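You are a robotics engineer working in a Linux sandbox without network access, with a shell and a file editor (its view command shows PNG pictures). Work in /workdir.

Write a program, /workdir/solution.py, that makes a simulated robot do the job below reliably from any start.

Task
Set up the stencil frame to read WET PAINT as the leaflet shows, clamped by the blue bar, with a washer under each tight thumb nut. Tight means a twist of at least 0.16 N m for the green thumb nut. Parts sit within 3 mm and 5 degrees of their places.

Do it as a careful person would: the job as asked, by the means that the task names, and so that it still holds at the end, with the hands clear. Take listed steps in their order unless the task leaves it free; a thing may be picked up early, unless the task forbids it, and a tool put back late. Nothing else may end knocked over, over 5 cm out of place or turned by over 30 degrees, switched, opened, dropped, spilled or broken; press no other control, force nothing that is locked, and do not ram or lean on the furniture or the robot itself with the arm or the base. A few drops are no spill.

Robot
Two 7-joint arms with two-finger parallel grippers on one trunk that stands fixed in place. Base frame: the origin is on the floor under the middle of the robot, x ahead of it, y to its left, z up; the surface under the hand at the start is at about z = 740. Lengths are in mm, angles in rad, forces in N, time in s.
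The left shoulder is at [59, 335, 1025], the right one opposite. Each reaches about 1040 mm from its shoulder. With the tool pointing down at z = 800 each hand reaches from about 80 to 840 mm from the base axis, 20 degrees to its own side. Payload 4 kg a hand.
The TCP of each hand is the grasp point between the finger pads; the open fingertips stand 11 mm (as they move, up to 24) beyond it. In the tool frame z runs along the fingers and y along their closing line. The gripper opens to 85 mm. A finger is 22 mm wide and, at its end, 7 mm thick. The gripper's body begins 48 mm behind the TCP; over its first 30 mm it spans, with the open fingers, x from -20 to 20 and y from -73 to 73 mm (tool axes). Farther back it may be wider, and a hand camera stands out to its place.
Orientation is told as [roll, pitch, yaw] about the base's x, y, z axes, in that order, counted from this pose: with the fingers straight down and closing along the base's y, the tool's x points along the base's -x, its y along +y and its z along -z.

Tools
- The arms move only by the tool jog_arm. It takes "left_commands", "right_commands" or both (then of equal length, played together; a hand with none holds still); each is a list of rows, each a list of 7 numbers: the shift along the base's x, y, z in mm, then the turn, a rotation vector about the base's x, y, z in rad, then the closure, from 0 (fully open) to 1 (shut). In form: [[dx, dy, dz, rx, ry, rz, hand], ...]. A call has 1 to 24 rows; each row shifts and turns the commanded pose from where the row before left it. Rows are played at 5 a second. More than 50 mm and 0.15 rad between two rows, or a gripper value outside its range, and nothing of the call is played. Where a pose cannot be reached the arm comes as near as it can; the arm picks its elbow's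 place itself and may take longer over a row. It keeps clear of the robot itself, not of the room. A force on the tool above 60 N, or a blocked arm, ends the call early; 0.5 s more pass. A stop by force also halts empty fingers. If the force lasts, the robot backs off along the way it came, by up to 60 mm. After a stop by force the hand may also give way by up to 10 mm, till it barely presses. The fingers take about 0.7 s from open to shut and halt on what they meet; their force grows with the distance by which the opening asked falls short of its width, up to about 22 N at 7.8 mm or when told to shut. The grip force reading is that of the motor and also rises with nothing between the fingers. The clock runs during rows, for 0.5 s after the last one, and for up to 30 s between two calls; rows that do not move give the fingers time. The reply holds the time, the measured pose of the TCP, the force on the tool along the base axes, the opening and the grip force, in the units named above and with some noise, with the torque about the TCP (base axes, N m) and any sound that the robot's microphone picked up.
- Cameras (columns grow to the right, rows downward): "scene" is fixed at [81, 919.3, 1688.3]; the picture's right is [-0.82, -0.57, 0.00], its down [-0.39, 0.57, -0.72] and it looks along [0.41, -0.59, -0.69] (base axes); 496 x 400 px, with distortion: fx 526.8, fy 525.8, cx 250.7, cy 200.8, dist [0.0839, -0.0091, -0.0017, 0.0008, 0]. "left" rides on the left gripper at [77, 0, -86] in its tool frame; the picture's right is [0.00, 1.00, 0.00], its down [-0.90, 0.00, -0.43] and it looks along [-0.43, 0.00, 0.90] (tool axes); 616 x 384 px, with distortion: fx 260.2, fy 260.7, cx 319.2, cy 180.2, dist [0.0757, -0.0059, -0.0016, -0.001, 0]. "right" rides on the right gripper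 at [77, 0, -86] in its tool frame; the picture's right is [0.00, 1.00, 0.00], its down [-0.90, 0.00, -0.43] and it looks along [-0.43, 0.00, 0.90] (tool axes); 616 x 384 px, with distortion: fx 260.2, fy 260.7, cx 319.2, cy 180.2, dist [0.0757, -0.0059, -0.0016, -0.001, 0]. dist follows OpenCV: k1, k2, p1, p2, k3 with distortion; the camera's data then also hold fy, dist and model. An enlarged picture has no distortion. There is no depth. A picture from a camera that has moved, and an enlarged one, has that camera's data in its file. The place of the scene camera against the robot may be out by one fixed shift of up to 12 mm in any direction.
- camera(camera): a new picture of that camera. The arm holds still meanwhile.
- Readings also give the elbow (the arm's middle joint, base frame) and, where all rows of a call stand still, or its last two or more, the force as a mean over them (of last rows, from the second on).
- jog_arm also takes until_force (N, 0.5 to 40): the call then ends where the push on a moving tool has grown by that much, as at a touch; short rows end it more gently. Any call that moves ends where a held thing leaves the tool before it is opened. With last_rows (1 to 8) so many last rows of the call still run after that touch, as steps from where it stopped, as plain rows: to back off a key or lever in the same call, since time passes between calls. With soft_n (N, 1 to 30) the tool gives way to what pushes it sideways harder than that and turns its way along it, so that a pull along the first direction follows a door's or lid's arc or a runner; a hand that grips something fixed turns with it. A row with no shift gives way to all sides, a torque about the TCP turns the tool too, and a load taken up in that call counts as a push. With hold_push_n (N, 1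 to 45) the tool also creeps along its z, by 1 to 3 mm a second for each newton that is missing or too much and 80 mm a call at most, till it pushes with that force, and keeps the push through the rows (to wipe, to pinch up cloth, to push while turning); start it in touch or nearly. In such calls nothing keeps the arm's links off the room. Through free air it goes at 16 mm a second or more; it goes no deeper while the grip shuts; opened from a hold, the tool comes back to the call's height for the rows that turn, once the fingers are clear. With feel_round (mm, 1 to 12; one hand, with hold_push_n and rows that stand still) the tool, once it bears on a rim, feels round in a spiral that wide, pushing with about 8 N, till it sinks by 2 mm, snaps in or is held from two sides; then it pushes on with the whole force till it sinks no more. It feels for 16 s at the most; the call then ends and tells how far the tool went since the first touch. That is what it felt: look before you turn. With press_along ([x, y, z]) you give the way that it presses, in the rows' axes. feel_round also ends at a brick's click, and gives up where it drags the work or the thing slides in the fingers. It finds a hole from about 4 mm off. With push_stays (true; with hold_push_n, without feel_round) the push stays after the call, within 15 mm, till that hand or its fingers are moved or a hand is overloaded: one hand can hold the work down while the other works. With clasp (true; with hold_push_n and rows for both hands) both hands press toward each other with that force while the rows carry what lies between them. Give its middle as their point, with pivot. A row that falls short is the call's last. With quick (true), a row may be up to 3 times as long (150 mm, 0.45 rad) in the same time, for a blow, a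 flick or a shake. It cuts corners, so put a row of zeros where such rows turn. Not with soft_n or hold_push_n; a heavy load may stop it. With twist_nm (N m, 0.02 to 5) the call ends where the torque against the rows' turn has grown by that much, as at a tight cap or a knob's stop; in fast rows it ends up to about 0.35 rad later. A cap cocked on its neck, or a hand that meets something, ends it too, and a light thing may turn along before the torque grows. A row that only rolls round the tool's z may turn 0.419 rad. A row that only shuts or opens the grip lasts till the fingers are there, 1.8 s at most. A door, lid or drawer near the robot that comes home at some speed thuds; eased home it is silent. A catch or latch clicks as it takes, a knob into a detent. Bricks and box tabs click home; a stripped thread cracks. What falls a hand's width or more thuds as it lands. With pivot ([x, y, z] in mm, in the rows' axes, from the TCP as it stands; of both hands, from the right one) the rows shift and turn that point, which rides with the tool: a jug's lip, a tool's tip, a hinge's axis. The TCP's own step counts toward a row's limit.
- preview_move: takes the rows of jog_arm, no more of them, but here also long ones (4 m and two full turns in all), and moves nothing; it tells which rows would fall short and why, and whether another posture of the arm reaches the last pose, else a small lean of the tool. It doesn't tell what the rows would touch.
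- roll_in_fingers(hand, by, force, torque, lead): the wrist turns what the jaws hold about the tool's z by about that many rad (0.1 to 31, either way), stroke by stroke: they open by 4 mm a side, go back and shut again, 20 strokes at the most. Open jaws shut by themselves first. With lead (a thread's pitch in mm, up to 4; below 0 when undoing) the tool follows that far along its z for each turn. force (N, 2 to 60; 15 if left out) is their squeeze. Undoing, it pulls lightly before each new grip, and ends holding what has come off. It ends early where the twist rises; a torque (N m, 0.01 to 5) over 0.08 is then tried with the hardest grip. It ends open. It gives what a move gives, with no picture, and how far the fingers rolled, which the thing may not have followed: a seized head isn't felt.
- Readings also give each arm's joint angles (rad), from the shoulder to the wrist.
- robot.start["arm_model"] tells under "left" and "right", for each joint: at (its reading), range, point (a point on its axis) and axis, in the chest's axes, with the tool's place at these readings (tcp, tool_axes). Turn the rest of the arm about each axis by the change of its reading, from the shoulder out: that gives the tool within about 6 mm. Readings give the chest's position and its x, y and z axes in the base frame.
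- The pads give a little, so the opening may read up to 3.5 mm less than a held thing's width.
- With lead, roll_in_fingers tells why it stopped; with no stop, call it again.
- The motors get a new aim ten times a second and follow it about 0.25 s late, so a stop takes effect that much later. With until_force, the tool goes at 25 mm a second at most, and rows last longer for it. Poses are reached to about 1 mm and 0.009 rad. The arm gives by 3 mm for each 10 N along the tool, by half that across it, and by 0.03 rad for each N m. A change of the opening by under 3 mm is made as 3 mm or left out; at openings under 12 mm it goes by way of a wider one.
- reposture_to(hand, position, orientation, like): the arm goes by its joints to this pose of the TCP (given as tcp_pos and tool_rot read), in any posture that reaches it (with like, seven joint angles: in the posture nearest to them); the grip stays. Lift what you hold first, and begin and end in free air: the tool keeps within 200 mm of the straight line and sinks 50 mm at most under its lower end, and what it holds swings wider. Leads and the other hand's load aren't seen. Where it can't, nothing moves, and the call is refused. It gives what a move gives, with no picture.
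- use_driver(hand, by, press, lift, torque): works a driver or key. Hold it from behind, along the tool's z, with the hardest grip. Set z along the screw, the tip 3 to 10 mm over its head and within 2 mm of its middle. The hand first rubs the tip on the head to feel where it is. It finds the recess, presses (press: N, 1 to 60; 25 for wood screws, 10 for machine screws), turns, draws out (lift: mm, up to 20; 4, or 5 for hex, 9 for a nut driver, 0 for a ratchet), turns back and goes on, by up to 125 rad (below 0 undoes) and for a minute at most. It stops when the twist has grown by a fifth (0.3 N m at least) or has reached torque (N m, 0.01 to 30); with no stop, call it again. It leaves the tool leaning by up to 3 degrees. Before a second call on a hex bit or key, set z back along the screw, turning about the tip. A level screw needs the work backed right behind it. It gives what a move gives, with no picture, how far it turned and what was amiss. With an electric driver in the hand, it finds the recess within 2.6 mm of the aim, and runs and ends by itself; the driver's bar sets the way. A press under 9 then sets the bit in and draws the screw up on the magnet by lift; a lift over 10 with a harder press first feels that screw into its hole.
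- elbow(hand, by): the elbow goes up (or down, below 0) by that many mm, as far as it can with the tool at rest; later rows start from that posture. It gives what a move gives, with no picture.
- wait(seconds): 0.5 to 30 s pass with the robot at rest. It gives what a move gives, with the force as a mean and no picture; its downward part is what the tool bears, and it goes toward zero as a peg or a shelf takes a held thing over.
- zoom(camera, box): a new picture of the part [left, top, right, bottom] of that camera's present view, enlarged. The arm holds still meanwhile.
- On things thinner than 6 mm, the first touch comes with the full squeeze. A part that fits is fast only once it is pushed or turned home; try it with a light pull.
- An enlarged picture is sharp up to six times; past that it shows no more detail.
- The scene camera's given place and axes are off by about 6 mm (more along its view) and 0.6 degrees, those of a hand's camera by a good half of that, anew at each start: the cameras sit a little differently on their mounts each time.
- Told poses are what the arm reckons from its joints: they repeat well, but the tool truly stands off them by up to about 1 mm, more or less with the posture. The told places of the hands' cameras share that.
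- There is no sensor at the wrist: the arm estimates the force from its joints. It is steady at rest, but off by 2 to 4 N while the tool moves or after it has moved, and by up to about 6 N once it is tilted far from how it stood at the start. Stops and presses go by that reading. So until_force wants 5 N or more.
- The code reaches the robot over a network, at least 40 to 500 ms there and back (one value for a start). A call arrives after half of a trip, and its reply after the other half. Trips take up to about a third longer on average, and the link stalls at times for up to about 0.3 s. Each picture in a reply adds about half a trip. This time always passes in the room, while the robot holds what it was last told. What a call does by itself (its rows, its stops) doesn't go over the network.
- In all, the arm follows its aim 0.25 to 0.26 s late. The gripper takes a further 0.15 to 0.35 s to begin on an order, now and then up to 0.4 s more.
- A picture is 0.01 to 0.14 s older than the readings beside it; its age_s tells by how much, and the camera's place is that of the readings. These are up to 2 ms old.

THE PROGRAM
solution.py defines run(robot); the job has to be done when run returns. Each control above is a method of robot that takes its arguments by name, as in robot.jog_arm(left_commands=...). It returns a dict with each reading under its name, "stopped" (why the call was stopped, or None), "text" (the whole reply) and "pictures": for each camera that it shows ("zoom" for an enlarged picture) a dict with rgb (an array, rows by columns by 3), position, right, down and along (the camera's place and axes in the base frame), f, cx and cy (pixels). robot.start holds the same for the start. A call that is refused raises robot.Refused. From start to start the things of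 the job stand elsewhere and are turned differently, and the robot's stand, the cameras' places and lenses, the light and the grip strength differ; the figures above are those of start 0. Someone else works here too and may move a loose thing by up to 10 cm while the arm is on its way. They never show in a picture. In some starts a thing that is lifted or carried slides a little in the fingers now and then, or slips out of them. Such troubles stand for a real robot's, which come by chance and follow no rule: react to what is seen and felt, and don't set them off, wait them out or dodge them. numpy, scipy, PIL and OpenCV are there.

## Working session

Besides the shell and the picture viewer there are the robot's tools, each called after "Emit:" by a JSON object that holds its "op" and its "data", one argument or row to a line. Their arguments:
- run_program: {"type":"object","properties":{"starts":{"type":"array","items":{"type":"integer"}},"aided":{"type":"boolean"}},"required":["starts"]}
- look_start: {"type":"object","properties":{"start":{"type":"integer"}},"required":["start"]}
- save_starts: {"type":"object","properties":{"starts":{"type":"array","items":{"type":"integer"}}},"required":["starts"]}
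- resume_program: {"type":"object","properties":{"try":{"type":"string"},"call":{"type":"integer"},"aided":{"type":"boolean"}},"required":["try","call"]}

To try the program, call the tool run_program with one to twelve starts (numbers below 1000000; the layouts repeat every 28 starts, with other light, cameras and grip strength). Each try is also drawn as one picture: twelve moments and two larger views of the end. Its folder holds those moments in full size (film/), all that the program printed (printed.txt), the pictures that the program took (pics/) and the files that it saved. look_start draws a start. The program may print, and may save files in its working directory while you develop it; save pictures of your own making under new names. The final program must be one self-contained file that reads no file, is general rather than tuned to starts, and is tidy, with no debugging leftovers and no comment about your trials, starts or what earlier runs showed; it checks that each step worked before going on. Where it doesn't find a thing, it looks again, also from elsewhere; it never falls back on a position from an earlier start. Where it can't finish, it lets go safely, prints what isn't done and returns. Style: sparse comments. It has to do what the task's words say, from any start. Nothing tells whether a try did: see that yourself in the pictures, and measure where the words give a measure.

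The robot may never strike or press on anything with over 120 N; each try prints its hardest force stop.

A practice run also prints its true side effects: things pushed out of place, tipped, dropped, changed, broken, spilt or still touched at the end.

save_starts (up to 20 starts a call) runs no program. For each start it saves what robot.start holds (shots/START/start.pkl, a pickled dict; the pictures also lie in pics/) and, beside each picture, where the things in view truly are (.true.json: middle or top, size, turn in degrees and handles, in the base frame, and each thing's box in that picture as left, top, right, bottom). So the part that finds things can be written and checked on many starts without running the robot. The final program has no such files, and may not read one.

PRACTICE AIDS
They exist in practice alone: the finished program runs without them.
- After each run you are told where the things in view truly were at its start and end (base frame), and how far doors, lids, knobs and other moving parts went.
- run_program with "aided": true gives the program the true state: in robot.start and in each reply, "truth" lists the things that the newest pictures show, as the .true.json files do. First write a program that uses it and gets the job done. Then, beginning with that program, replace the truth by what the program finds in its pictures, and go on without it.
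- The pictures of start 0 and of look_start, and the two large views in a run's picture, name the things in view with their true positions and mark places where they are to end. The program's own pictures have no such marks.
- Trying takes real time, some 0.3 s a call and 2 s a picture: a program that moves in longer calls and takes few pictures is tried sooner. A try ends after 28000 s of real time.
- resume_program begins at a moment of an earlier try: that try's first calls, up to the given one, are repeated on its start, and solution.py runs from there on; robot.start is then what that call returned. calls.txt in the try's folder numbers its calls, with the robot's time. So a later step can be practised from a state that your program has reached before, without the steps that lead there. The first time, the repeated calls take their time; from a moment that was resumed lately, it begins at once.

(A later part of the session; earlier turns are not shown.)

```bash
cd /workdir && cat src/a_core.py src/b_shapes.py src/c_view.py
```

```text
"""Set up the stencil frame to read WET PAINT, clamp it, and tighten both thumb nuts."""
from collections import namedtuple
from contextlib import suppress
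from functools import lru_cache
from itertools import product

import cv2
import numpy as np
from scipy.ndimage import grey_opening, maximum_filter
from scipy.spatial.transform import Rotation

PI = np.pi
UP = np.array([0.0, 0.0, 1.0])
inv = np.linalg.inv
norm = np.linalg.norm


class Trouble(Exception):
    """A step did not work; the caller looks again and retries."""


class FrameLost(Trouble):
    """The frame doesn't show where it is expected."""


# ---------------------------------------------------------------- poses

def pose(place=(0, 0, 0), yaw=0.0, lean=(0, 0, 0)):
    T = np.eye(4)
    T[:3, :3] = (Rotation.from_rotvec(np.array(lean, float)) * Rotation.from_euler("z", yaw)).as_matrix()
    T[:3, 3] = place
    return T


DOWN = np.diag([-1.0, 1.0, -1.0, 1.0])
CAMERA = pose((77, 0, -86), PI / 2, (0, -np.radians(25.5), 0))


def tool(place, yaw=0.0, lean=(0, 0, 0)):
    return pose(place, yaw, lean) @ DOWN


def apply(T, points):
    return np.asarray(points, float) @ T[:3, :3].T + T[:3, 3]


def shifted(T, by):
    return pose(by) @ T


def raised(T, by):
    return shifted(T, (0, 0, by))


def twist(x):
    return pose(x[:3], 0.0, x[3:6])


def untwist(T):
    return np.r_[T[:3, 3], Rotation.from_matrix(T[:3, :3]).as_rotvec()]


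def tilt_of(T):
    return np.arccos(np.clip(T[2, 2], -1, 1))


def lean_of(tool_pose):
    return tilt_of(tool_pose @ DOWN)


def yaw_and_lean(T):
    axis = np.cross(UP, T[:3, 2])
    lean = axis / max(norm(axis), 1e-9) * tilt_of(T)
    level = Rotation.from_rotvec(-lean).as_matrix() @ T[:3, :3]
    return np.arctan2(level[1, 0], level[0, 0]), lean


def yaw_of(T):
    return yaw_and_lean(T)[0]


def bearing(vector):
    return np.arctan2(vector[1], vector[0])


def apart(A, B):
    return norm(A[:2, 3] - B[:2, 3])


def offset(A, B):
    """How far two poses differ, a turn counted at a lever of 100."""
    return norm(untwist(inv(A) @ B) * [1, 1, 1, 100, 100, 100])


def grid(*axes):
    return np.stack(np.meshgrid(*axes, indexing="ij"), -1).reshape(-1, len(axes)).astype(float)


def unit(vectors):
    return vectors / np.maximum(norm(vectors, axis=-1, keepdims=True), 1e-9)


def box_gap(points, T, box):
    """How far each point lies outside the box; below zero inside it."""
    local = apply(inv(T), points)
    out = np.maximum(np.array(box[0]) - local, local - np.array(box[1]))
    return norm(np.maximum(out, 0), axis=-1) + np.minimum(out.max(-1), 0)


# ---------------------------------------------------------------- shapes of the parts

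BENCH = 740.0
FRAME_TOP, PIN_TOP, STUD_TOP = 11.0, 19.0, 43.0
PITCH, PIN_V, STUD_U, STUD_V, LIP_V = 37.0, 31.0, 190.0, 18.0, -37.0
TEXT = "WET PAINT"
STROKES = {
    "W": [[(-10.3, 4), (-5.2, -22), (0, -1.5), (5.2, -22), (10.3, 4)]],
    "E": [[(-7.4, 4), (-7.4, -22)], [(-1.5, 4), (7.6, 4)], [(-1.5, -9), (4.6, -9)], [(-1.5, -22), (7.6, -22)]],
    "T": [[(-9, 4), (9, 4)], [(0, 4), (0, -22)]],
    "P": [[(-6.5, 4), (-6.5, -22)], [(0, 4.2), (5, 3.2), (8.5, -1), (8.5, -5), (5, -9.5), (0, -10.6)]],
    "A": [[(-9.5, -22), (0, 4)], [(4, -4), (9.8, -22)], [(0, -14.2), (7, -14.2)]],
    "I": [[(-4.6, 4), (4.6, 4)], [(0, 4), (0, -22)], [(-4.6, -22), (4.6, -22)]],
    "N": [[(-7.7, -22), (-7.7, 4), (7.9, -22), (7.9, 4)]],
    " ": [],
}

# An edge row holds a point and the normals of the two faces that meet there.
Edges = namedtuple("Edges", "rows colour sign behind lie", defaults=(1, (), np.eye(4)))
Shape = namedtuple("Shape", "name edges boxes level round", defaults=(False,))


def line(corners, pitch, gap=1.5):
    """Points and outward normals along a line that has the material on its left."""
    rows = []
    for a, b in zip(np.array(corners[:-1], float), np.array(corners[1:], float)):
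        length, way = norm(b - a), unit(b - a)
        steps = np.linspace(gap, length - gap, max(2, round(length / pitch)))
        rows += [[*(a + s * way), way[1], -way[0]] for s in steps]
    return np.array(rows)


def oblong(u0, v0, u1, v1, pitch, gap=1.5):
    return line([(u0, v0), (u1, v0), (u1, v1), (u0, v1), (u0, v0)], pitch, gap)


def circle(u, v, radius, count):
    """A negative radius makes a hole."""
    angles = (np.arange(count) + 0.5) * 2 * PI / count
    normals = np.c_[np.cos(angles), np.sin(angles)]
    return np.c_[(u, v) + radius * normals, normals]


def brim(rim, z, facing=1):
    one = np.ones((len(rim), 1))
    return np.hstack([rim[:, :2], z * one, facing * one * UP, rim[:, 2:], 0 * one])


def walls(rim, low, high):
    return np.vstack([brim(rim, low, -1), brim(rim, high)])


def face(rim, z, facing=1):
    """The outline of a face, all of which counts when the face shows."""
    rows = brim(rim, z, facing)
    rows[:, 6:] = 0.01 * rows[:, 6:] - facing * UP
    return rows


def post(u, v, radius, heights):
    rim = circle(u, v, radius, 16)
    before, after = (np.c_[unit(rim[:, 2:] + np.roll(rim[:, 2:], k, 0)), np.zeros(16)] for k in (1, -1))
    return np.vstack([np.c_[rim[:, :2], np.full(16, z), before, after] for z in heights])


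def frame_shape(free_slots=range(9), with_pins=True):
    window = oblong(-166, -28, 166, 10, 6, 3) * (1, 1, -1, -1)
    window = window[np.isin(np.round(window[:, 0] / PITCH) + 4, free_slots)]
    ends = np.vstack([line([(206, -46), (206, 46)], 3, 9), line([(-206, 46), (-206, -46)], 3, 9)])
    edges = [Edges(face(np.vstack([oblong(-206, -46, 206, 46, 6, 9), ends, window]), FRAME_TOP), "light")]
    pins = [(PITCH * (slot - 4) + side, PIN_V, 2.5) for slot in free_slots for side in (-10, 10)]
    if pins and with_pins:
        rows = [np.vstack([brim(circle(*pin, 16), FRAME_TOP, -1), post(*pin, FRAME_TOP + np.r_[1:4])]) for pin in pins]
        edges.append(Edges(np.vstack(rows), "light", -1))
    studs = [((u - 3, STUD_V - 3, 0), (u + 3, STUD_V + 3, STUD_TOP)) for u in (-STUD_U, STUD_U)]
    row_of_pins = ((-161, PIN_V - 2.5, 0), (161, PIN_V + 2.5, PIN_TOP))
    return Shape("frame", edges, [((-206, -46, 0), (206, 46, FRAME_TOP)), row_of_pins, *studs], FRAME_TOP)


FRAME = frame_shape()
PLATE, LIP = ((-18, -36, 0), (18, 38, 2)), ((-18, -38, 0), (18, -36, 16))
STENCIL = Shape("stencil", [
    Edges(face(np.vstack([line([(18, -36), (18, 38), (-18, 38), (-18, -36)], 2.5),
                          circle(-10, PIN_V, -3, 10), circle(10, PIN_V, -3, 10)]), 1.9), "lit yellow", 1, [LIP]),
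    Edges(np.vstack([walls(line([(-18, -38), (18, -38)], 2.5), 0, 16), brim(line([(18, -36), (-18, -36)], 2.5), 16),
                     [[18 * u, LIP_V + v, z, u, 0, 0, 0, v, 0] for u, v, z in product((-1, 1), (-1, 1), (5, 9, 13))]]),
          "yellow", 1, [PLATE]),
], [PLATE, LIP], 2.0)

BAR = Shape("bar", [
    Edges(walls(np.vstack([line([(-202, -7.5), (202, -7.5)], 4), line([(202, -7.5), (202, 7.5)], 1.2),
                           line([(202, 7.5), (-202, 7.5)], 4), line([(-202, 7.5), (-202, -7.5)], 1.2)]), 0, 12),
          "blue"),
    Edges(face(np.vstack([circle(u, 0, -4.2, 16) for u in (-STUD_U, STUD_U)]), 12), "light"),
], [((-202, -7.5, 0), (202, 7.5, 12))], 6.0)

WASHER = Shape("washer", [
    Edges(walls(np.vstack([circle(0, 0, 10, 48), circle(0, 0, -3.4, 20)]), 0.3, 1.8), "any"),
], [((-10, -10, 0), (10, 10, 2))], 2.0, True)

RIDGE, UNDER_WASHER = ((-4, -17, 0), (4, 17, 16)), ((-10, -10, 16), (10, 10, 18))
REST = Shape("rest", [
    Edges(walls(oblong(-20, -20, 20, 20, 2.5, 2), 0, 6), "wood", 1, [RIDGE, UNDER_WASHER]),
    Edges(face(oblong(-4, -17, 4, 17, 1.5), 16), "any", 1, [UNDER_WASHER]),
], [((-20, -20, 0), (20, 20, 6)), RIDGE], 6.0)

DISC, COLLAR = ((-13, -13, 6.4), (13, 13, 16)), ((-5, -5, 0), (5, 5, 6.4))
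NUT = Shape("nut", [
    Edges(np.vstack([walls(circle(0, 0, 12.8, 40), 6.4, 15.4), post(0, 0, 13, (9, 13))]), "green", 1, [COLLAR]),
    Edges(np.vstack([brim(circle(0, 0, 7.4, 32), 0, -1), post(0, 0, 7.4, (2, 4))]), "green", 1, [DISC]),
    Edges(np.vstack([face(circle(0, 0, -3.1, 16), 16), face(circle(0, 0, -3.1, 16), 0, -1)]), "light"),
    Edges(face(circle(0, 0, 7.4, 24), 0, -1), "any"),
], [((-13, -13, 0), (13, 13, 16))], 16.0, True)


def tipped_nut(name, tilt, middle, top):
    lie = pose((0, 0, middle), lean=(0, tilt, 0)) @ pose((0, 0, -11))
    return Shape(name, [edges._replace(lie=lie) for edges in NUT.edges], [((-13, -13, 0), (13, 13, top))], middle, tilt == PI)


NUTS = [NUT, tipped_nut("nut on its side", 0.84, 12.7, 25), tipped_nut("nut on its side", PI / 2, 13, 26),
        tipped_nut("nut on its top", PI, 5, 16)]

PALM = ((-20, -73, -80), (20, 73, -48))


def tip_reach(opening):
    return np.interp(opening, [0, 12, 26, 42, 85], [24.0, 24.4, 23.8, 22.2, 10.7])


def finger_boxes(opening):
    """Pad, finger and links of both sides, in the tool frame."""
    inner, tip = opening / 2, tip_reach(opening)
    sizes = [(11.2, 7.5, 38, 0), (8, 15.5, 60, 10), (13, 34, 80, 40), (15, 46, 100, 56), (20, 64, 125, 72)]
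    return [((-x, min(side * inner, side * (inner + y)), tip - back), (x, max(side * inner, side * (inner + y)), tip - front))
            for side in (-1, 1) for x, y, back, front in sizes]


def box_points(box, pitch=25.0):
    return grid(*[np.linspace(a, b, int((b - a) / pitch) + 2) for a, b in zip(*box)])


def finger_points(opening):
    pad, finger, _, _, _, other_pad, other_finger, _, _, _ = finger_boxes(opening)
    return np.vstack([box_points(box, 7.0) for box in (pad, finger, other_pad, other_finger)])


def hand_points(opening):
    """The outside of fingers, links, camera and wrist, in the tool frame."""
    links = [(x, side * (y + opening / 4), z) for x, side, (y, z) in
             product((-14, 14), (-1, 1), ((12, 24), (20, 10), (32, -18), (46, -42), (62, -62), (62, -100)))]
    wrist = [np.c_[circle(0, 0, 46, 12)[:, :2], np.full(12, z)] for z in range(-100, -360, -35)]
    return np.vstack([links, box_points(((50, -24, -120), (100, 24, -82))), *wrist])


# ---------------------------------------------------------------- seeing

Fit = namedtuple("Fit", "shape T quality seen mount")


def blocked(eye, points, solids, margin):
    """Whether the line of sight through each point meets one of the boxes."""
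    hit = np.zeros(len(points), bool)
    for T, (low, high) in solids:
        back = inv(T)
        start = apply(back, eye)
        way = apply(back, points) - start + 1e-9
        a, b = (np.array(low) - margin - start) / way, (np.array(high) + margin - start) / way
        hit |= np.maximum(np.minimum(a, b).max(1), 0) < np.maximum(a, b).min(1)
    return hit


class View:
    def __init__(self, picture, hand):
        self.picture, self.tint, self.f = picture, hand.tint, picture["f"]
        self.size = np.array(picture["rgb"].shape[1::-1])
        told = np.eye(4)
        left, _, right = np.linalg.svd(np.array([picture["right"], picture["down"], picture["along"]], float).T)
        told[:3, :3], told[:3, 3] = left @ right, picture["position"]
        self.tool, self.T = told @ inv(CAMERA), told @ hand.mount
        self.fingers = [(self.tool, box) for box in (PALM, *finger_boxes(hand.width))]
        self.margin = 0.9 if hand.calibrated else 6.0
        self.layers = {}

    def project(self, points, T=None):
        local = apply(inv(self.T if T is None else T), points)
        depth = np.maximum(local[..., 2], 1.0)
        x, y = np.clip(local[..., 0] / depth, -2.5, 2.5), np.clip(local[..., 1] / depth, -2.5, 2.5)
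        if "dist" in self.picture:
            k1, k2, p1, p2, k3 = self.picture["dist"]
            r2 = np.minimum(x * x + y * y, 4.0)
            grow = 1 + r2 * (k1 + r2 * (k2 + r2 * k3))
            x, y = (x * grow + 2 * p1 * x * y + p2 * (r2 + 2 * x * x),
                    y * grow + 2 * p2 * x * y + p1 * (r2 + 2 * y * y))
        return np.stack([self.picture["cx"] - 0.5 + self.f * x,
                         self.picture["cy"] - 0.5 + self.picture.get("fy", self.f) * y], -1)

    def shows(self, points, solids=(), border=4):
        pixels = self.project(points)
        shown = ((pixels > border) & (pixels < self.size - 1 - border)).all(1)
        shown &= apply(inv(self.T), points)[:, 2] > 20
        shown[shown] = ~(blocked(self.T[:3, 3], points[shown], self.fingers, self.margin)
                         | blocked(self.T[:3, 3], points[shown], solids, 1.2))
        return shown

    def layer(self, colour):
        """A picture in which the colour stands about one above the bench."""
        if colour not in self.layers:
            rgb = cv2.GaussianBlur((self.picture["rgb"] / self.tint).astype(np.float32), (0, 0), 0.7)
            total = rgb.sum(2) + 20
            r, g, b = np.moveaxis(rgb / total[..., None], 2, 0)
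            around = cv2.GaussianBlur(total, (0, 0), 12)
            light = 2 * total / around
            if colour == "any":
                layer = np.dstack([1.5 * light, 14 * (r - g), 14 * (g - b)])
            elif colour in ("light", "total"):
                layer = light if colour == "light" else total
            elif colour == "dark blue":  # unlike a hue, this and the next don't shift an edge
                layer = (2.5 * (b - r) - 0.35) * light
            elif colour == "lit yellow":
                paint = np.maximum(r + g - 2 * b, 0) * total
                layer = paint / np.maximum(cv2.blur(maximum_filter(paint, 13), (7, 7)), 0.35 * around)
            else:
                layer = np.clip({"yellow": (r + g - 2 * b) / 0.7, "wood": (r - 1.5 * g + 0.5 * b) / 0.08, "blue": (b - r) / 0.22,
                                 "green": (g - np.maximum(r, b)) / 0.13}[colour], 0, 1)
            self.layers[colour] = layer.astype(np.float32)
        return self.layers[colour]

    def sample(self, colour, pixels):
        pixels = pixels.astype(np.float32)
        values = cv2.remap(self.layer(colour), pixels[..., 0], pixels[..., 1], cv2.INTER_LINEAR,
                           borderMode=cv2.BORDER_REPLICATE)
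        return np.atleast_3d(values)

    def plan(self, colour, centre, half, step, solids=()):
        """The layer redrawn from above on the level of centre, and where it is valid."""
        marks = step * np.arange(-half, half + 1)
        points = centre + grid(marks, marks, [0])
        size = (len(marks), len(marks))
        return self.sample(colour, self.project(points).reshape(*size, 2)), self.shows(points, solids).reshape(size)

    def outline(self, edges, T):
        """The edge points that bound the part from this side: places, tangents and outward directions."""
        points, first, second = np.split(edges.rows, 3, axis=1)
        T = T @ edges.lie
        eye = apply(inv(T), self.T[:3, 3])
        one, other = ((unit(eye - points) * normal).sum(1) for normal in (first, second))
        keep = np.where((first * second).sum(1) < -0.9, one > 0.25, (one > 0) != (other > 0))
        keep &= ~blocked(eye, points, [(np.eye(4), box) for box in edges.behind], 0.4)
        turned = unit(np.stack([np.cross(first, second), first + second])[:, keep]) @ T[:3, :3].T
        return apply(T, points[keep]), turned[0], turned[1]

    def trace(self, edges, T, reach, solids):
        """Look across each expected edge for the real one."""
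        points, along, outward = self.outline(edges, T)
        shown = self.shows(points, solids)
        if not shown.any():
            return np.zeros((0, 9)), len(points)
        points, along, outward = points[shown], along[shown], outward[shown]
        pixels = self.project(points)
        normals = unit(self.project(points + 0.2 * along) - pixels)[:, ::-1] * (1, -1)
        normals *= np.sign(((self.project(points + 0.2 * outward) - pixels) * normals).sum(1))[:, None]
        scale = self.f / apply(inv(self.T), points)[:, 2]
        step = np.maximum(reach * scale / 8, 0.5)
        marks = np.arange(-11, 12)
        colour = "dark blue" if edges.colour == "blue" and reach < 3 else edges.colour
        across = self.sample(colour, pixels[:, None] + (step[:, None] * marks)[..., None] * normals[:, None])
        drop = (across[:, :-4] + across[:, 1:-3] - across[:, 3:-1] - across[:, 4:]) / 2
        drop = norm(drop, axis=2) if edges.colour == "any" else edges.sign * drop[..., 0]
        before, peak, after = drop[:, :-2], drop[:, 1:-1], drop[:, 2:]
        appeal = np.where((peak >= before) & (peak >= after), np.tanh(2 * peak), 0) * np.exp(-(marks[3:-3] / 9) ** 2)
        best = np.arange(len(points)), appeal.argmax(1)
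        bend = np.minimum(before[best] - 2 * peak[best] + after[best], -1e-6)
        shift = (best[1] - 8 + np.clip((before[best] - after[best]) / (2 * bend), -0.5, 0.5)) * step
        found = (appeal[best] > 0) & (peak[best] > 0.13)
        return np.c_[apply(inv(T), points), pixels + shift[:, None] * normals, normals, scale, found], len(shown)


def fit(shape, views, T, spread, reaches=(4, 2.5, 1.5, 1.0), solids=(), about=np.eye(4)):
    """Move the shape onto the edges seen. The spread allows for three shifts and three turns in the axes of
    about, which are told in the shape's own; six more are for the camera's mount."""
    spread = np.r_[spread, 0.25]
    x, homes = np.zeros(len(spread)), [view.T for view in views]

    def placed(x):
        return T @ about @ twist(x) @ inv(about), twist(x[6:]) if len(x) > 7 else np.eye(4)

    def misses(x):
        at, mount = placed(x)
        gaps = [(view.project(apply(at, rows[:, :3]), home @ mount) - rows[:, 3:5]) * rows[:, 5:7]
                for view, home, rows in zip(views, homes, traced)]
        return np.vstack(gaps).sum(1) + x[-1]  # blur makes a part look a little fatter or thinner

    for reach in reaches:
        at, mount = placed(x)
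        traced, expected = [], 0
        for view, home in zip(views, homes):
            view.T = home @ mount
            traces = [view.trace(edges, at, reach, solids) for edges in shape.edges]
            view.T = home
            traced.append(np.vstack([rows for rows, _ in traces]))
            expected += sum(count for _, count in traces)
        scale, found = np.vstack(traced)[:, 7:].T
        if found.sum() < 8:
            return Fit(shape, T, 0.0, 0.0, np.eye(4))
        noise = np.maximum(0.4, 0.12 * scale)
        slope = np.array([misses(x + 1e-3 * way) for way in np.diag(spread)]).T
        miss = misses(x)
        slope, change = (slope - miss[:, None]) / 1e-3, np.zeros(len(x))
        for width in (1.0, 0.5, 0.3, 0.2, 0.2):
            left = (miss + slope @ change) / np.maximum(2 * noise, width * reach * scale)
            weight = found / noise ** 2 / (1 + left ** 2) ** 2 * min(1.0, 100 * len(views) / found.sum())
            change = -np.linalg.solve(slope.T @ (weight[:, None] * slope) + np.eye(len(x)),
                                      slope.T @ (weight * miss) + x / spread)
        x += change * spread
    close = (found > 0) & (abs(misses(x)) < np.maximum(1.0, 0.5 * scale))
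    at, mount = placed(x)
    return Fit(shape, at, close.mean(), len(close) / expected, mount)


def search(shape, view, centre, radius, step, yaws, solids=()):
    """Try the shape lying flat at each place and yaw near centre; returns the best poses with their scores."""
    level = np.array(centre, float) + shape.level * UP
    eye, outlines = view.T[:3, 3], []

    def flat(points):
        return (eye + (points - eye) * (level[2] - eye[2]) / (points[:, 2:] - eye[2]) - level)[:, :2]

    for yaw, edges in product(yaws, shape.edges):
        points, along, outward = view.outline(edges, pose(centre, yaw))
        normals = unit(flat(points + 0.2 * along) - flat(points))[:, ::-1] * (1, -1)
        normals *= edges.sign * np.sign(((flat(points + 0.2 * outward) - flat(points)) * normals).sum(1))[:, None]
        ways = np.round(bearing(normals.T) * 8 / PI).astype(int) % 16
        outlines.append((edges.colour, np.round(flat(points) / step).astype(int), ways))
    span = int(radius / step)
    rim = min(max(abs(cells).max(initial=0) for _, cells, _ in outlines), 150)
    strength = {}
    for colour in {edges.colour for edges in shape.edges}:
        plan, valid = view.plan(colour, level, span + rim, step, solids)
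        dx, dy = np.gradient(np.atleast_3d(cv2.GaussianBlur(plan, (0, 0), 0.8)), axis=(0, 1))
        for way in range(16):
            drop = -4 * (dx * np.cos(way * PI / 8) + dy * np.sin(way * PI / 8))
            drop *= (drop ** 2 / (16 * (dx ** 2 + dy ** 2) + 1e-6)) ** 2
            drop = norm(drop, axis=2) if colour == "any" else drop[..., 0]
            strength[colour, way] = (np.tanh(1.5 * drop) * valid).astype(np.float32)
    scores = np.zeros((len(yaws), 2 * span + 1, 2 * span + 1), np.float32)
    for k, score in enumerate(scores):
        groups = outlines[k * len(shape.edges):(k + 1) * len(shape.edges)]
        for colour, cells, ways in groups:
            for (i, j), way in zip(np.clip(cells, -rim, rim) + rim, ways):
                score += strength[colour, way][i:i + 2 * span + 1, j:j + 2 * span + 1]
        score /= max(1, sum(len(ways) for _, _, ways in groups))
    best, top = scores.argmax(0), scores.max(0)
    peaks = sorted(zip(*np.nonzero((top == maximum_filter(top, int(30 / step))) & (top > 0.15))), key=lambda c: -top[c])
    return [(top[i, j], pose(centre + step * np.array([i - span, j - span, 0]), yaws[best[i, j]])) for i, j in peaks[:6]]


class Chart:
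    """One wide view redrawn as a map of the bench."""
    XS, YS = np.arange(160, 940, 4.0), np.arange(-640, 720, 4.0)

    def __init__(self, view, frame):
        points = grid(self.XS, self.YS, [BENCH])
        self.view, self.pixels = view, view.project(points).reshape(len(self.XS), -1, 2)
        self.shown = view.shows(points).reshape(len(self.XS), -1)
        on_frame = blocked(view.T[:3, 3], points, [(frame, ((-206, -46, 0), (206, 46, FRAME_TOP)))], 5)
        total, yellow = self.colour("total"), self.colour("yellow")
        level = np.median(total[self.shown & (self.XS < 720)[:, None] & (abs(self.YS) < 500)])
        pale = (total > 1.35 * level) | ((total > 0.9 * level) & (self.colour("wood") > 0.25))
        white = self.shown & ~on_frame.reshape(self.shown.shape) & pale & (yellow < 0.25) & (self.XS > 650)[:, None]
        white = cv2.morphologyEx(white.astype(np.uint8), cv2.MORPH_OPEN, np.ones((2, 2), np.uint8))
        count, labels, stats, _ = cv2.connectedComponentsWithStats(white, connectivity=4)
        self.paper, self.front = np.zeros(white.shape, bool), np.full(len(self.YS), np.inf)
        for k in range(1, count):
            if stats[k, cv2.CC_STAT_AREA] > 200 and stats[k, [cv2.CC_STAT_TOP, cv2.CC_STAT_HEIGHT]].sum() > len(self.XS) - 30:
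                hull = cv2.convexHull(cv2.findNonZero((labels == k).astype(np.uint8)))
                sheet = cv2.fillConvexPoly(np.zeros_like(white), hull, 1) > 0
                first = np.where(sheet.any(0), sheet.argmax(0), len(self.XS) - 1)
                foot = (first < first.min() + 6) & sheet.any(0) & self.shown[first - 2, np.arange(len(first))]
                self.front = np.minimum(self.front, np.where(foot, self.XS[first], np.inf))
                self.paper |= sheet

    def colour(self, name):
        return self.view.sample(name, self.pixels)[..., 0]

    def patches(self, colour, size, solids):
        """The middles of patches of the colour that don't belong to the solids."""
        mask = (self.colour(colour) > 0.6) & self.shown & ~self.paper
        i, j = np.nonzero(mask)
        mask[i, j] = ~blocked(self.view.T[:3, 3], np.c_[self.XS[i], self.YS[j], np.full(len(i), BENCH)], solids, 4)
        heat = cv2.GaussianBlur(mask.astype(np.float32), (0, 0), size / 12)
        peaks = np.argwhere((heat == maximum_filter(heat, size // 4)) & (heat > 0.4))
        return [np.array([self.XS[i], self.YS[j], BENCH]) for i, j in peaks]


class Leaflets:
    """The leaflets as slopes that rise from the near edge of the paper."""
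    HEIGHT, RUN = 268.0, 0.5

    def __init__(self, charts):
        fronts = np.sort([chart.front for chart in charts] + [np.full(len(Chart.YS), np.inf)], axis=0)
        self.front = grey_opening(np.where(fronts[1] < fronts[0] + 20, fronts[1], fronts[0]), 25)
        solid = (Chart.XS[:, None] >= self.front).astype(np.uint8)
        outside, inside = (cv2.distanceTransform(mask, cv2.DIST_L2, 5) for mask in (1 - solid, solid))
        self.gaps = np.minimum(4 * (outside - inside) - 2, 500)

    def gap(self, points):
        height = points[:, 2] - BENCH
        i = np.clip((points[:, 0] - self.RUN * height - Chart.XS[0]) / 4 + 0.5, 0, len(Chart.XS) - 1).astype(int)
        j = np.clip((points[:, 1] - Chart.YS[0]) / 4 + 0.5, 0, len(Chart.YS) - 1).astype(int)
        return np.maximum(0.9 * self.gaps[i, j], height - self.HEIGHT).min()


def read_letter(view, T, solids=()):
    """The letter cut out of a stencil, or None where it can't be told."""
    us, vs = np.arange(-15, 15, 0.5), np.arange(-27, 9, 0.5)
    points = apply(T, grid(us, vs, [1]))
    shown = view.shows(points, [(T, LIP), *solids]).reshape(len(us), -1)
    if shown.mean() < 0.55:
        return None
    yellow = view.sample("yellow", view.project(points).reshape(len(us), -1, 2))[..., 0][shown]
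    cut = 1 - yellow / max(np.percentile(yellow, 75), 0.3)
    if (cut > 0.35).mean() < 0.02:
        return " "
    likeness = {}
    for letter in set(TEXT) - {" "}:
        drawn = np.zeros(shown.shape, np.uint8)
        for stroke in STROKES[letter]:
            cv2.polylines(drawn, [np.round((np.array(stroke) + (15, 27)) * 2).astype(np.int32)[:, ::-1].copy()], False, 255, 7)
        likeness[letter] = np.corrcoef(cv2.GaussianBlur(drawn, (0, 0), 1.5)[shown], cut)[0, 1]
    second, first = sorted(likeness, key=likeness.get)[-2:]
    return first if likeness[first] > 0.6 and likeness[first] > likeness[second] + 0.05 else None
```

```bash
cd /workdir && cat src/d_hand.py src/e_bench.py
```

```text
# ---------------------------------------------------------------- arms

class Hand:
    def __init__(self, robot, name):
        self.robot, self.name = robot, name
        self.side = 1 if name == "left" else -1
        self.mount, self.tint, self.calibrated = np.eye(4), np.ones(3), False
        self.frame = self.view = None  # the stencil frame's pose as this hand reckons it, and its last picture
        self.part = self.grip = self.held_width = None
        self.opening, self.bias = 0.0, np.zeros(3)  # bias: the tool's place by the camera's data, less its told place
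        self.read(robot.start)
        joints = np.array(robot.start["arm_model"][name]["point"])
        self.shoulder = joints[1] + robot.start["chest position"]
        self.forearm = norm(joints[5] - joints[3])
        self.span = norm(joints[3] - joints[1]) + self.forearm
        self.wrist = norm(joints[5] - robot.start["arm_model"][name]["tcp"])

    def read(self, reply):
        self.T = np.eye(4)
        self.T[:3, :3] = Rotation.from_euler("xyz", reply[self.name + "_tool_rot"]).as_matrix()
        self.T[:3, 3] = reply[self.name + "_tcp_pos"] + self.bias
        self.T = self.T @ DOWN
        self.width = reply[self.name + "_gripper_width"]
        self.force = norm(reply[self.name + "_contact_force"])
        bend, spin = reply[self.name + "_joint angles"][5:]
        self.flipped, self.roll = bend < -0.8, PI - spin
        log_read(self, reply)
        return reply["stopped"]

    def angles(self, T):
        """Yaw, on the branch that the wrist can take; lean; and how far the wrist is rolled from its stop."""
        yaw, lean = yaw_and_lean(T @ DOWN)
        heading = bearing(apply(T, (0, 0, -self.wrist)) - self.shoulder)
        roll = self.side * (yaw - heading) % (2 * PI)
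        if T is self.T:
            roll += 2 * PI * np.round((self.roll - roll) / (2 * PI))
        return heading + self.side * roll, lean, roll

    def stretch(self, T):
        return norm(apply(T, (0, 0, -self.wrist)) - self.shoulder)

    def reaches(self, T, spare=14.0):
        """Whether the arm takes the pose with its elbow up, and without a low wrist over the neighbouring jobs."""
        wrist = apply(T, (0, 0, -self.wrist))
        way, stretch = wrist - self.shoulder, self.stretch(T)
        strays = wrist[2] < BENCH + 280 and abs(wrist[1] - self.frame[1, 3]) > 430
        if strays or not 280 < stretch < self.span - spare:
            return False
        upper = self.span - self.forearm
        dip = np.arccos((self.forearm ** 2 + stretch ** 2 - upper ** 2) / (2 * self.forearm * stretch))
        forearm = pose(yaw=bearing(way)) @ pose(lean=(0, dip - np.arcsin(way[2] / stretch), 0))
        _, sideways, upward = apply(inv(forearm), T[:3, 2])  # a wrist that goes through straight may flip over
        return upward < 0.25 * abs(sideways) - 0.05 and 0.3 < self.angles(T)[2] < 2 * PI - 0.45

    def upright(self, place, roll, lean=(0, 0, 0)):
        return tool(place, bearing(np.array(place) - self.shoulder) + self.side * roll, lean)

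    def path(self, start, goal, step=40.0, turn=0.14):
        (yaw0, lean0, _), (yaw1, lean1, _) = self.angles(start), self.angles(goal)
        shift = goal[:3, 3] - start[:3, 3]
        count = int(max(norm(shift) / step, np.hypot(yaw1 - yaw0, norm(lean0) + norm(lean1)) / turn
                        if abs(yaw1 - yaw0) > turn else np.hypot(yaw1 - yaw0, norm(lean1 - lean0)) / turn)) + 1
        way, most = [], max(self.span - 14, self.stretch(start), self.stretch(goal))
        for s in np.linspace(0, 1, count + 1):
            yaw, first, last = yaw0 + s * (yaw1 - yaw0), lean0, lean1
            if self.part:  # the lean turns along, which keeps the part level
                first, last = apply(pose(yaw=yaw - yaw0), lean0), apply(pose(yaw=yaw - yaw1), lean1)
            T = tool(start[:3, 3] + s * shift, yaw, first + s * (last - first))
            way.append(shifted(T, unit(self.shoulder - T[:3, 3]) * (1.15, 1.15, 0) * max(0, self.stretch(T) - most)))
        return way

    def load(self):
        """Points on the outside of the held part, in the tool frame."""
        boxes = self.part.shape.boxes if self.part else []
        return np.vstack([np.zeros((0, 3))] + [apply(self.grip, box_points(box)) for box in boxes])

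    def slipped(self):
        return self.width < 0.5 * self.held_width

    def jog(self, steps, **options):
        """Play steps of six numbers; True if they ended at a touch that was asked for."""
        rows = []
        for step in steps:
            count = int(max(norm(step[:3]) / 48, norm(step[3:]) / 0.146)) + 1
            rows += [[*map(float, step / count), float(1 - self.opening / 85)]] * count
        for first in range(0, len(rows), 24):
            stop = self.read(self.robot.jog_arm(**{self.name + "_commands": rows[first:first + 24]}, **options))
            log_jog(self, stop)
            if self.part:
                self.part.T = self.T @ self.grip
                if self.slipped():
                    raise Trouble("the %s has left the fingers" % self.part.name)
            if stop and "as much as was asked" in stop:
                return True
            if stop and "left the tool" not in stop:
                raise Trouble(stop)
            if stop:
                break
        return False

    def move(self, goal, step=40.0, turn=0.14, **options):
        for _ in range(3):
            way = self.path(self.T, goal, step, turn)
            steps = [np.r_[b[:3, 3] - a[:3, 3], untwist(b @ inv(a))[3:]] for a, b in zip(way, way[1:])]
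            if self.jog(steps + [np.zeros(6)], **options):
                return True
            miss = untwist(inv(goal) @ self.T)
            if norm(miss[:3]) < 4 and norm(miss[3:]) < 0.03:
                return False
            if self.force > 14:
                self.rise(15)
                raise Trouble("the %s hand has met something" % self.name)
        raise Trouble("the %s arm can't reach the pose" % self.name)

    def settle(self, goal, points=((0, 0, 0),), within=0.4, tries=14):
        """Work against the joints' dead band till the given tool points stand where the goal has them."""
        for _ in range(tries):
            miss = apply(goal, points) - apply(self.T, points)
            if norm(miss[:, :2], axis=1).max() < within and abs(miss[:, 2]).max() < 3 * within:
                return
            turn = untwist(goal @ inv(self.T))[3:]
            lever = apply(self.T, points).mean(0) - self.T[:3, 3]
            gain = 0.55 if abs(miss).max() < 2.5 else 0.85
            self.jog([gain * np.r_[miss.mean(0) - np.cross(turn, lever), turn]])
            if self.force > 14:
                raise Trouble("the %s hand has met something" % self.name)
            within *= 1.07

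    def rise(self, by):
        self.jog([np.r_[0, 0, by / 3, 0, 0, 0]] * 3)

    def home(self):
        return self.upright((330, 430 * self.side, 1040), PI / 2)

    def first_pose(self):
        return self.upright(self.robot.start[self.name + "_tcp_pos"], 0.4)

    def unwind(self):
        """Go home by the joints, into a posture like the first one."""
        self.rise(90)
        self.read(self.robot.reposture_to(hand=self.name, position=self.home()[:3, 3].tolist(),
                                          orientation=[0.0, 0.0, float(yaw_of(self.home() @ DOWN))],
                                          like=[*map(float, self.robot.start[self.name + "_joint angles"][:6]), PI / 2]))

    def open(self, width):
        self.part, self.opening = None, width
        self.jog([np.zeros(6)])

    def let_go(self):
        """Lower what is held till it touches something, and open."""
        self.part = None
        self.jog([np.r_[0, 0, -12.0, 0, 0, 0]] * 24, until_force=7)
        self.open(45.0)

    def look(self):
        self.view = View(self.robot.camera(camera=self.name)["pictures"][self.name], self)
        self.bias = self.bias + 0.6 * (self.view.tool - self.T)[:3, 3]
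        self.T = self.view.tool
        return self.view

    def zoom(self, middle, radius):
        """Enlarge the part of the last view round this point."""
        pixels, size = self.view.project(middle + radius * grid([-1, 1], [-1, 1], [0])), self.view.size
        half = size / 2 * np.clip((np.ptp(pixels, axis=0) / size).max(), 1 / 6, 1)
        centre = np.clip(self.view.project(middle), half, size - half)
        box = [int(round(v)) for v in np.r_[centre - half, centre + half]]
        return View(self.robot.zoom(camera=self.name, box=box)["pictures"]["zoom"], self)


# ---------------------------------------------------------------- knowing the bench

CRUISE = BENCH + STUD_TOP + 9
ALL_YAWS = np.radians(np.arange(0, 360, 5.0))
NEEDED = [*TEXT, "bar", "washer", "washer", "nut", "nut"]


class Part:
    def __init__(self, shape, T, key=None, rest=None):
        self.shape, self.T, self.rest = shape, T, rest
        self.family = shape.name.split()[0]
        self.key = self.family if key is None else key
        self.name = name_of(self.key)
        self.kind = "bare washer" if shape is WASHER and rest is None else shape.name
        self.tipped = self.key == "nut" and shape is not NUT
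        self.seat = None  # its pose in the frame, once it is there

    def solids(self):
        own = [(self.T, box) for box in self.shape.boxes]
        return own if self.rest is None else own + [(self.rest, box) for box in REST.boxes]

    def fallen(self):
        """Whether it lies on top of something else."""
        return self.rest is None and (self.T[2, 3] > BENCH + 3 or tilt_of(self.T) > 0.06)


def name_of(key):
    return key if len(key) > 1 else "%s stencil" % (key.strip() or "blank")


def freedom(shape, fallen):
    """The spread of a fit for a loose part."""
    if shape is BAR:
        return [8, 4, 6, 0.05, 0.04, 0.03] if fallen else [8, 3, 0.4, 0.004, 0.002, 0.03]
    return [*([4, 4, 6, 0.12, 0.12] if fallen else [3, 3, 0.4, 0.004, 0.004]), 0.001 if shape.round else 0.08]


def fit_lying(starts, view, frame, solids, reaches):
    """The best fit among shapes that lie flat on the bench or, failing that, have fallen onto something."""
    def trial(shape, T, height):
        sight = view.T[:3, 3] - T[:3, 3]
        found = fit(shape, [view], shifted(T, sight * height / sight[2]), freedom(shape, height),
                    (7, 5, *reaches) if height else reaches, solids)
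        in_frame = box_gap(apply(found.T, box_points(shape.boxes[0])), frame, ((-203, -43, -20), (203, 43, 6))).min() < 0
        return found._replace(quality=0.0) if in_frame or found.T[2, 3] < BENCH - 3 else found

    flat = max((trial(*start, 0) for start in starts), key=lambda found: found.quality)
    if flat.quality >= 0.8 or flat.shape is REST:
        return flat
    fallen = max((trial(*start, height) for start, height in product(starts, (6, 14, 26))),
                 key=lambda found: found.quality - tilt_of(found.T) / 2)
    return fallen if fallen.quality > max(flat.quality + 0.1, 0.7) else flat


class Bench:
    """Where the frame, the parts and the leaflets are, and how the hands get about among them."""

    def __init__(self, robot):
        self.robot = robot
        self.hands = [Hand(robot, "left"), Hand(robot, "right")]
        self.parts, self.lost, self.charts, self.leaflets = [], [], [], None

    def other(self, hand):
        return self.hands[hand is self.hands[0]]

    def solids(self, but=None):
        return [solid for part in self.parts if part is not but for solid in part.solids()]

    def seated_solids(self, *shapes):
        return [solid for shape in shapes or (STENCIL, BAR, WASHER, NUT) for part in self.seated(shape) for solid in part.solids()]

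    def obstacles(self, but=None):
        return self.solids(but) + [(self.hands[0].frame, box) for box in FRAME.boxes]

    def loose(self, key):
        return [part for part in self.parts if part.key == key and part.seat is None]

    def seated(self, shape):
        return [part for part in self.parts if part.shape is shape and part.seat is not None]

    def lose(self, part):
        """Strike a part off till it has been seen again."""
        part.seat = None
        self.parts.remove(part)
        self.lost.append(part)

    # -------- getting about

    def headroom(self, hand, T):
        """The gap between the leaflets and the hand with its load."""
        points = np.vstack([hand_points(hand.opening), hand.load()])
        return self.leaflets.gap(apply(T, points)) if self.leaflets else np.inf

    def park(self, hand):
        if apart(hand.T, hand.home()) > 20:
            self.fly(hand, hand.home())

    def travel(self, hand, goal):
        self.park(self.other(hand))
        self.fly(hand, goal)

    def fly(self, hand, goal):
        """Go to the goal; the wrist rolls only while the hand isn't leaning steeply."""
        if hand.flipped:
            log("UNWIND")
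            hand.unwind()
        for T in (hand.T, goal) if abs(hand.angles(goal)[2] - hand.angles(hand.T)[2]) > 0.6 else ():
            if lean_of(T) > 0.61:
                self.cross(hand, tool(T[:3, 3] + 70 * UP, yaw_of(T @ DOWN)))
        self.cross(hand, goal)

    def cross(self, hand, goal):
        """Go above everything on the bench, backing off from the leaflets where the straight way is tight."""
        points = np.vstack([finger_points(max(hand.opening, hand.width)), hand.load()])
        long_load = bool(hand.part and hand.part.shape is BAR)
        lifts = [max(0, CRUISE + 12 * long_load - apply(T, points)[:, 2].min()) for T in (hand.T, goal)]
        if lifts[0] > 2:
            hand.move(raised(hand.T, lifts[0]), step=20)
        stops = [raised(goal, lifts[1])]
        gaps = [self.headroom(hand, T) for T in hand.path(hand.T, stops[0])]
        if min(gaps) < min(20, gaps[0] - 1, gaps[-1] - 1):
            limit = self.leaflets.front.min() - 115
            stops = [shifted(T, (min(0, limit - T[0, 3]), 0, 0)) for T in (hand.T, stops[0])] + stops
        for stop in stops + [goal]:
            if offset(stop, hand.T) > 3:
                hand.move(stop, *((25, 0.08) if long_load else ()))

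    def vantage(self, place, aim, hands=None, spin=None, across=(0, 0, 0), room=20):
        """A hand, and a pose for it that has the place at the given point of its tool frame.
        Given across, the line of sight is to be oblique, and square to that direction."""
        options, body = [], hand_points(0)
        leans = [(0, 0), *product((0.2, 0.4, 0.6), (0, -0.8, 0.8))]
        for hand, roll, (lean, veer) in product(hands or self.hands, np.arange(0.5, 5.8, 0.2), leans):
            axis = apply(pose(yaw=bearing(place - hand.shoulder) + veer), (0, -1, 0))
            T = hand.upright(place, roll, lean * axis) @ pose(-np.array(aim))
            headroom = self.leaflets.gap(apply(T, body))
            if headroom > room and hand.reaches(T, 25) and hand.reaches(raised(T, 50), 20):
                cost = 4 * lean + abs(veer) + apart(T, hand.T) / 150 + abs(roll - (hand.roll if spin is None else spin))
                sight = (T @ CAMERA)[:3, 3] - place
                cost += max(0, 30 - headroom) / 5 + abs(sight @ across) / 3 + max(0, 52 - abs(np.cross(sight, across)[2])) / 4
                options.append((cost, hand, T))
        if not options:
            raise Trouble("no pose reaches that place")
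        return min(options, key=lambda option: option[0])[1:]

    # -------- the frame

    def frame_edges(self, with_pins=True):
        filled = [round(part.seat[0, 3] / PITCH) + 4 for part in self.seated(STENCIL)]
        return frame_shape([slot for slot in range(len(TEXT)) if slot not in filled], with_pins)

    def frame_moved(self, hand, T):
        """Take up a new measure of the frame for both hands and for all that sits in it."""
        shift = T @ inv(hand.frame)
        for each in self.hands:
            each.frame = pose((*apply(shift, each.frame[:3, 3])[:2], BENCH), yaw_of(shift @ each.frame))
        for part in self.parts:
            if part.seat is not None:
                part.T = T @ part.seat

    def see_frame(self, hand, views, load=(), lengthwise=True):
        """The frame's pose in close views of it; without lengthwise, its place along its length is kept."""
        shape, solids, best = self.frame_edges(), self.seated_solids() + list(load), None
        below = pose(apply(inv(hand.frame), hand.T[:3, 3]) * (1, 0, 0))
        for shift in (0, -4, 4) if lengthwise else (0,):
            found = fit(shape, views, hand.frame @ pose((shift, 0, 0)), [3 if lengthwise else 0.01, 3, 0.6, 0.005, 0.005, 0.015],
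                        (5, 3, 2, 1.2, 1), solids, below)
            if best is None or found.quality > best.quality + 0.03:
                best = found
        note("frame", hand, views, [(shape, best)], solids, inv(hand.frame) @ best.T)
        if best.quality < 0.6:
            raise FrameLost("the frame isn't where it was")
        self.frame_moved(hand, best.T)
        return best.T

    def find_frame(self, hand):
        """Search for the frame from one high place after another."""
        shape = self.frame_edges(with_pins=False)
        known = next((each.frame for each in (hand, self.other(hand)) if each.frame is not None), None)
        places = [(440, 100 * hand.side), (560, 100 * hand.side), (440, 330 * hand.side), (440, -80 * hand.side), (330, 0)]
        yaws = np.radians(np.arange(0, 360, 2.0))
        if known is not None:
            places.insert(0, (min(known[0, 3] - 70, 540), hand.side * max(hand.side * known[1, 3], -110)))
            yaws = yaw_of(known) + np.radians(np.arange(-60, 60, 2.0))
        hand.opening = 0.0
        for x, y in places:
            self.travel(hand, hand.upright((x, y, 1010), 0.5))
            view = hand.look()
            if not hand.calibrated:
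                colour = np.median(view.picture["rgb"][:200, 100:520].reshape(-1, 3), axis=0)
                hand.tint = view.tint = colour / colour.mean()
            for _, T in search(shape, view, (x + 80, y, BENCH), 330, 4.0, yaws)[:2]:
                found = fit(shape, [view], T, [8, 8, 0.5 if hand.calibrated else 6, 0.005, 0.005, 0.03], (10, 7, 4, 2.5, 2))
                note("find frame", hand, [view], [(shape, found)], (), found.T)
                if found.quality > 0.75 and found.seen > 0.3:
                    return found.T
        raise Trouble("the stencil frame is nowhere to be seen")

    def calibrate(self, hand):
        """Find how the camera sits on the hand, from views of the frame with the wrist rolled."""
        frame = self.find_frame(hand)
        spots = apply(frame, [(u, 0, 0) for u in (-150, 150)])
        spot = spots[norm(spots - hand.shoulder, axis=1).argmin()]
        views = [hand.view]
        for roll in (0.6, 2.2, 3.8, 5.4):
            self.travel(hand, hand.upright((*spot[:2], 890), roll))
            views.append(hand.look())
        frame[2, 3] = BENCH
        found = fit(FRAME, views, frame, [8, 8, 0.3, 0.005, 0.005, 0.03, 5, 5, 5, 0.01, 0.01, 0.01],
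                    (14, 10, 7, 4, 2.5, 1.5, 1, 1))
        note("calibrate", hand, views, [(FRAME, found)], (), found.mount)
        if found.quality < 0.75:
            raise Trouble("the %s camera can't be checked against the frame" % hand.name)
        hand.mount, hand.calibrated = found.mount, True
        hand.frame = pose((*found.T[:2, 3], BENCH), yaw_of(found.T))

    # -------- the parts

    def examine(self, hand, shape, place, radius, solids, yaws=ALL_YAWS):
        """The part of this shape near the place in the hand's last view, or None. A nut may lie in any way,
        a rest stands for the washer on it, and a stencil whose letter can't be read comes with a question mark."""
        def best_of(shape, view, place, radius, step, yaws):
            options = search(shape, view, place, radius, step, [0.0] if shape.round else yaws, solids)
            return [(shape, T) for score, T in options[:1] if score > 0.25]

        view, starts = hand.view, best_of(shape, hand.view, place, radius, 1.5, yaws)
        if not starts:
            return None
        place, yaw = starts[0][1][:3, 3], yaw_of(starts[0][1])
        if shape is not STENCIL or norm(view.T[:3, 3] - place) > 240:
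            view = hand.zoom(place + 8 * UP, 55 if shape is STENCIL else 35)
        if shape is REST:
            starts = best_of(REST, view, place, 5, 0.8, yaw + grid([0, PI / 2], ALL_YAWS[:5] / 2 - 0.09).sum(1)) or starts
        elif shape is NUT:
            starts = [start for each in NUTS for start in best_of(each, view, place, 14, 1.0, ALL_YAWS[::3])] or starts
        found = fit_lying(starts, view, hand.frame, solids, (4, 2.5, 1.5, 1))
        note("examine", hand, [view], [(found.shape, found)], solids, found.T)
        if found.quality < (0.75 if shape is WASHER else 0.6) or found.seen < 0.45:
            return None
        if shape is STENCIL:
            return Part(shape, found.T, read_letter(view, found.T, solids) or "?")
        on_top = search(WASHER, view, found.T[:3, 3] + 16 * UP, 9, 0.5, [yaw_of(found.T)]) if shape is REST else []
        for _, T in on_top[:1]:
            washer = fit(WASHER, [view], T, [2, 2, 0.4, 0.004, 0.004, 0.001], (1.5, 1, 0.7))
            if washer.quality > 0.55:
                return Part(WASHER, washer.T, rest=found.T)
        return Part(found.shape, found.T)

    def examine_bar(self, hand, place, radius):
        view = hand.view
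        for _, T in search(BAR, view, place, radius, 4.0, np.radians(np.arange(0, 180, 1.5)))[:1]:
            for _, T in search(BAR, view, T[:3, 3], 30, 2.0, yaw_of(T) + np.radians(np.arange(-2, 2.1, 0.5)))[:1]:
                found = fit_lying([(BAR, T)], view, hand.frame, (), (8, 5, 3, 2))
                note("bar", None, [view], [(BAR, found)], (), found.T)
                ends = apply(found.T, [(u, 0, 12) for u in (-178, -214, 178, 214)])
                shown = view.shows(ends).reshape(2, 2).all(1)
                blue = view.sample("blue", view.project(ends)[None]).reshape(2, 2)[shown]
                if found.quality > 0.76 and found.seen > 0.6 and shown.any() and (blue[:, 0] > blue[:, 1] + 0.3).all():
                    return Part(BAR, found.T)
        return None

    def in_range(self, place):
        """Whether the place is on this job's part of the bench."""
        off = place - self.hands[0].frame[:3, 3]
        return norm(off) < 560 and off[0] > -350

    def missing(self):
        keys = [part.key for part in self.parts]
        return [key for key in set(NEEDED) if keys.count(key) < NEEDED.count(key)]

    def record(self, part):
        letters = [key for key in self.missing() if len(key) == 1]
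        if part.shape is STENCIL and (part.key == "?" or part.fallen()) and len(letters) == 1:
            part = Part(STENCIL, part.T, letters[0])
        on_stud = any(box_gap(part.T[:3, 3], self.hands[0].frame, stud) < 1 for stud in FRAME.boxes[2:])
        if part.key != "?" and not on_stud:
            self.parts = [known for known in self.parts if known.seat is not None or known.family != part.family
                          or apart(known.T, part.T) > 20] + [part]

    def scan(self, hand, sought=None):
        """Take a wide view and record the parts in it that aren't known yet."""
        chart = Chart(hand.look(), hand.frame)
        for shape, colour, size in ((STENCIL, "yellow", 36), (REST, "wood", 28), (NUT, "green", 24)):
            for place in chart.patches(colour, size, self.solids()):
                if self.in_range(place) and not any(box_gap(place + 2 * UP, *solid) < 5 for solid in self.solids()):
                    part = self.examine(hand, shape, place, 30, self.seated_solids(shape))
                    if part:
                        self.record(part)
        if sought == "washer":
            round_ones = [part.solids()[0] for part in self.parts if part.key in ("washer", "nut")]
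            for _, T in search(WASHER, hand.view, np.r_[hand.T[:2, 3], BENCH], 260, 1.5, [0.0], round_ones):
                wanted = sought in self.missing() and self.in_range(T[:3, 3])
                part = wanted and self.examine(hand, WASHER, T[:3, 3], 3, round_ones)
                if part:
                    self.record(part)
        if "bar" in self.missing():
            part = self.examine_bar(hand, np.r_[hand.T[:2, 3], BENCH], 300)
            if part:
                self.record(part)
        return chart

    def survey(self, hand, aside=0.0, sought=None):
        """Scan the hand's side of the bench, and map the leaflets."""
        far, near = (560, -0.3), (380, 0.0)
        for (x, lean), y in ((far, 380), (near, 380), (near, 100), (far, 100)) if hand.side > 0 else ((far, -230), (near, -230)):
            self.travel(hand, hand.upright((x - abs(aside) / 2, y + aside, 1030), 0.4 + abs(aside) / 200, (0, lean, 0)))
            self.charts.append(self.scan(hand, sought))
            self.leaflets = Leaflets(self.charts)

    def hunt(self, key, last=None):
        """Look for a part, first round the pose in which it last was, then all over the bench."""
        if key == "washer":  # a rest that seemed empty gets another look
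            self.parts = [part for part in self.parts if part.shape is not REST]
        for spin in (None, 1.0, 4.2) if last is not None else ():
            height, across = (270, last[:3, 0]) if key == "bar" else (200, np.zeros(3))
            hand, T = self.vantage(np.r_[last[:2, 3], BENCH], (15, 0, height), spin=spin, across=across)
            hand.opening = 0.0
            self.travel(hand, T)
            self.scan(hand, key)
            if key not in self.missing():
                return
        for aside, hand in product((80, -80), self.hands):
            self.survey(hand, aside, key)
            if key not in self.missing():
                return
        raise Trouble("the %s is nowhere to be seen" % name_of(key))
```

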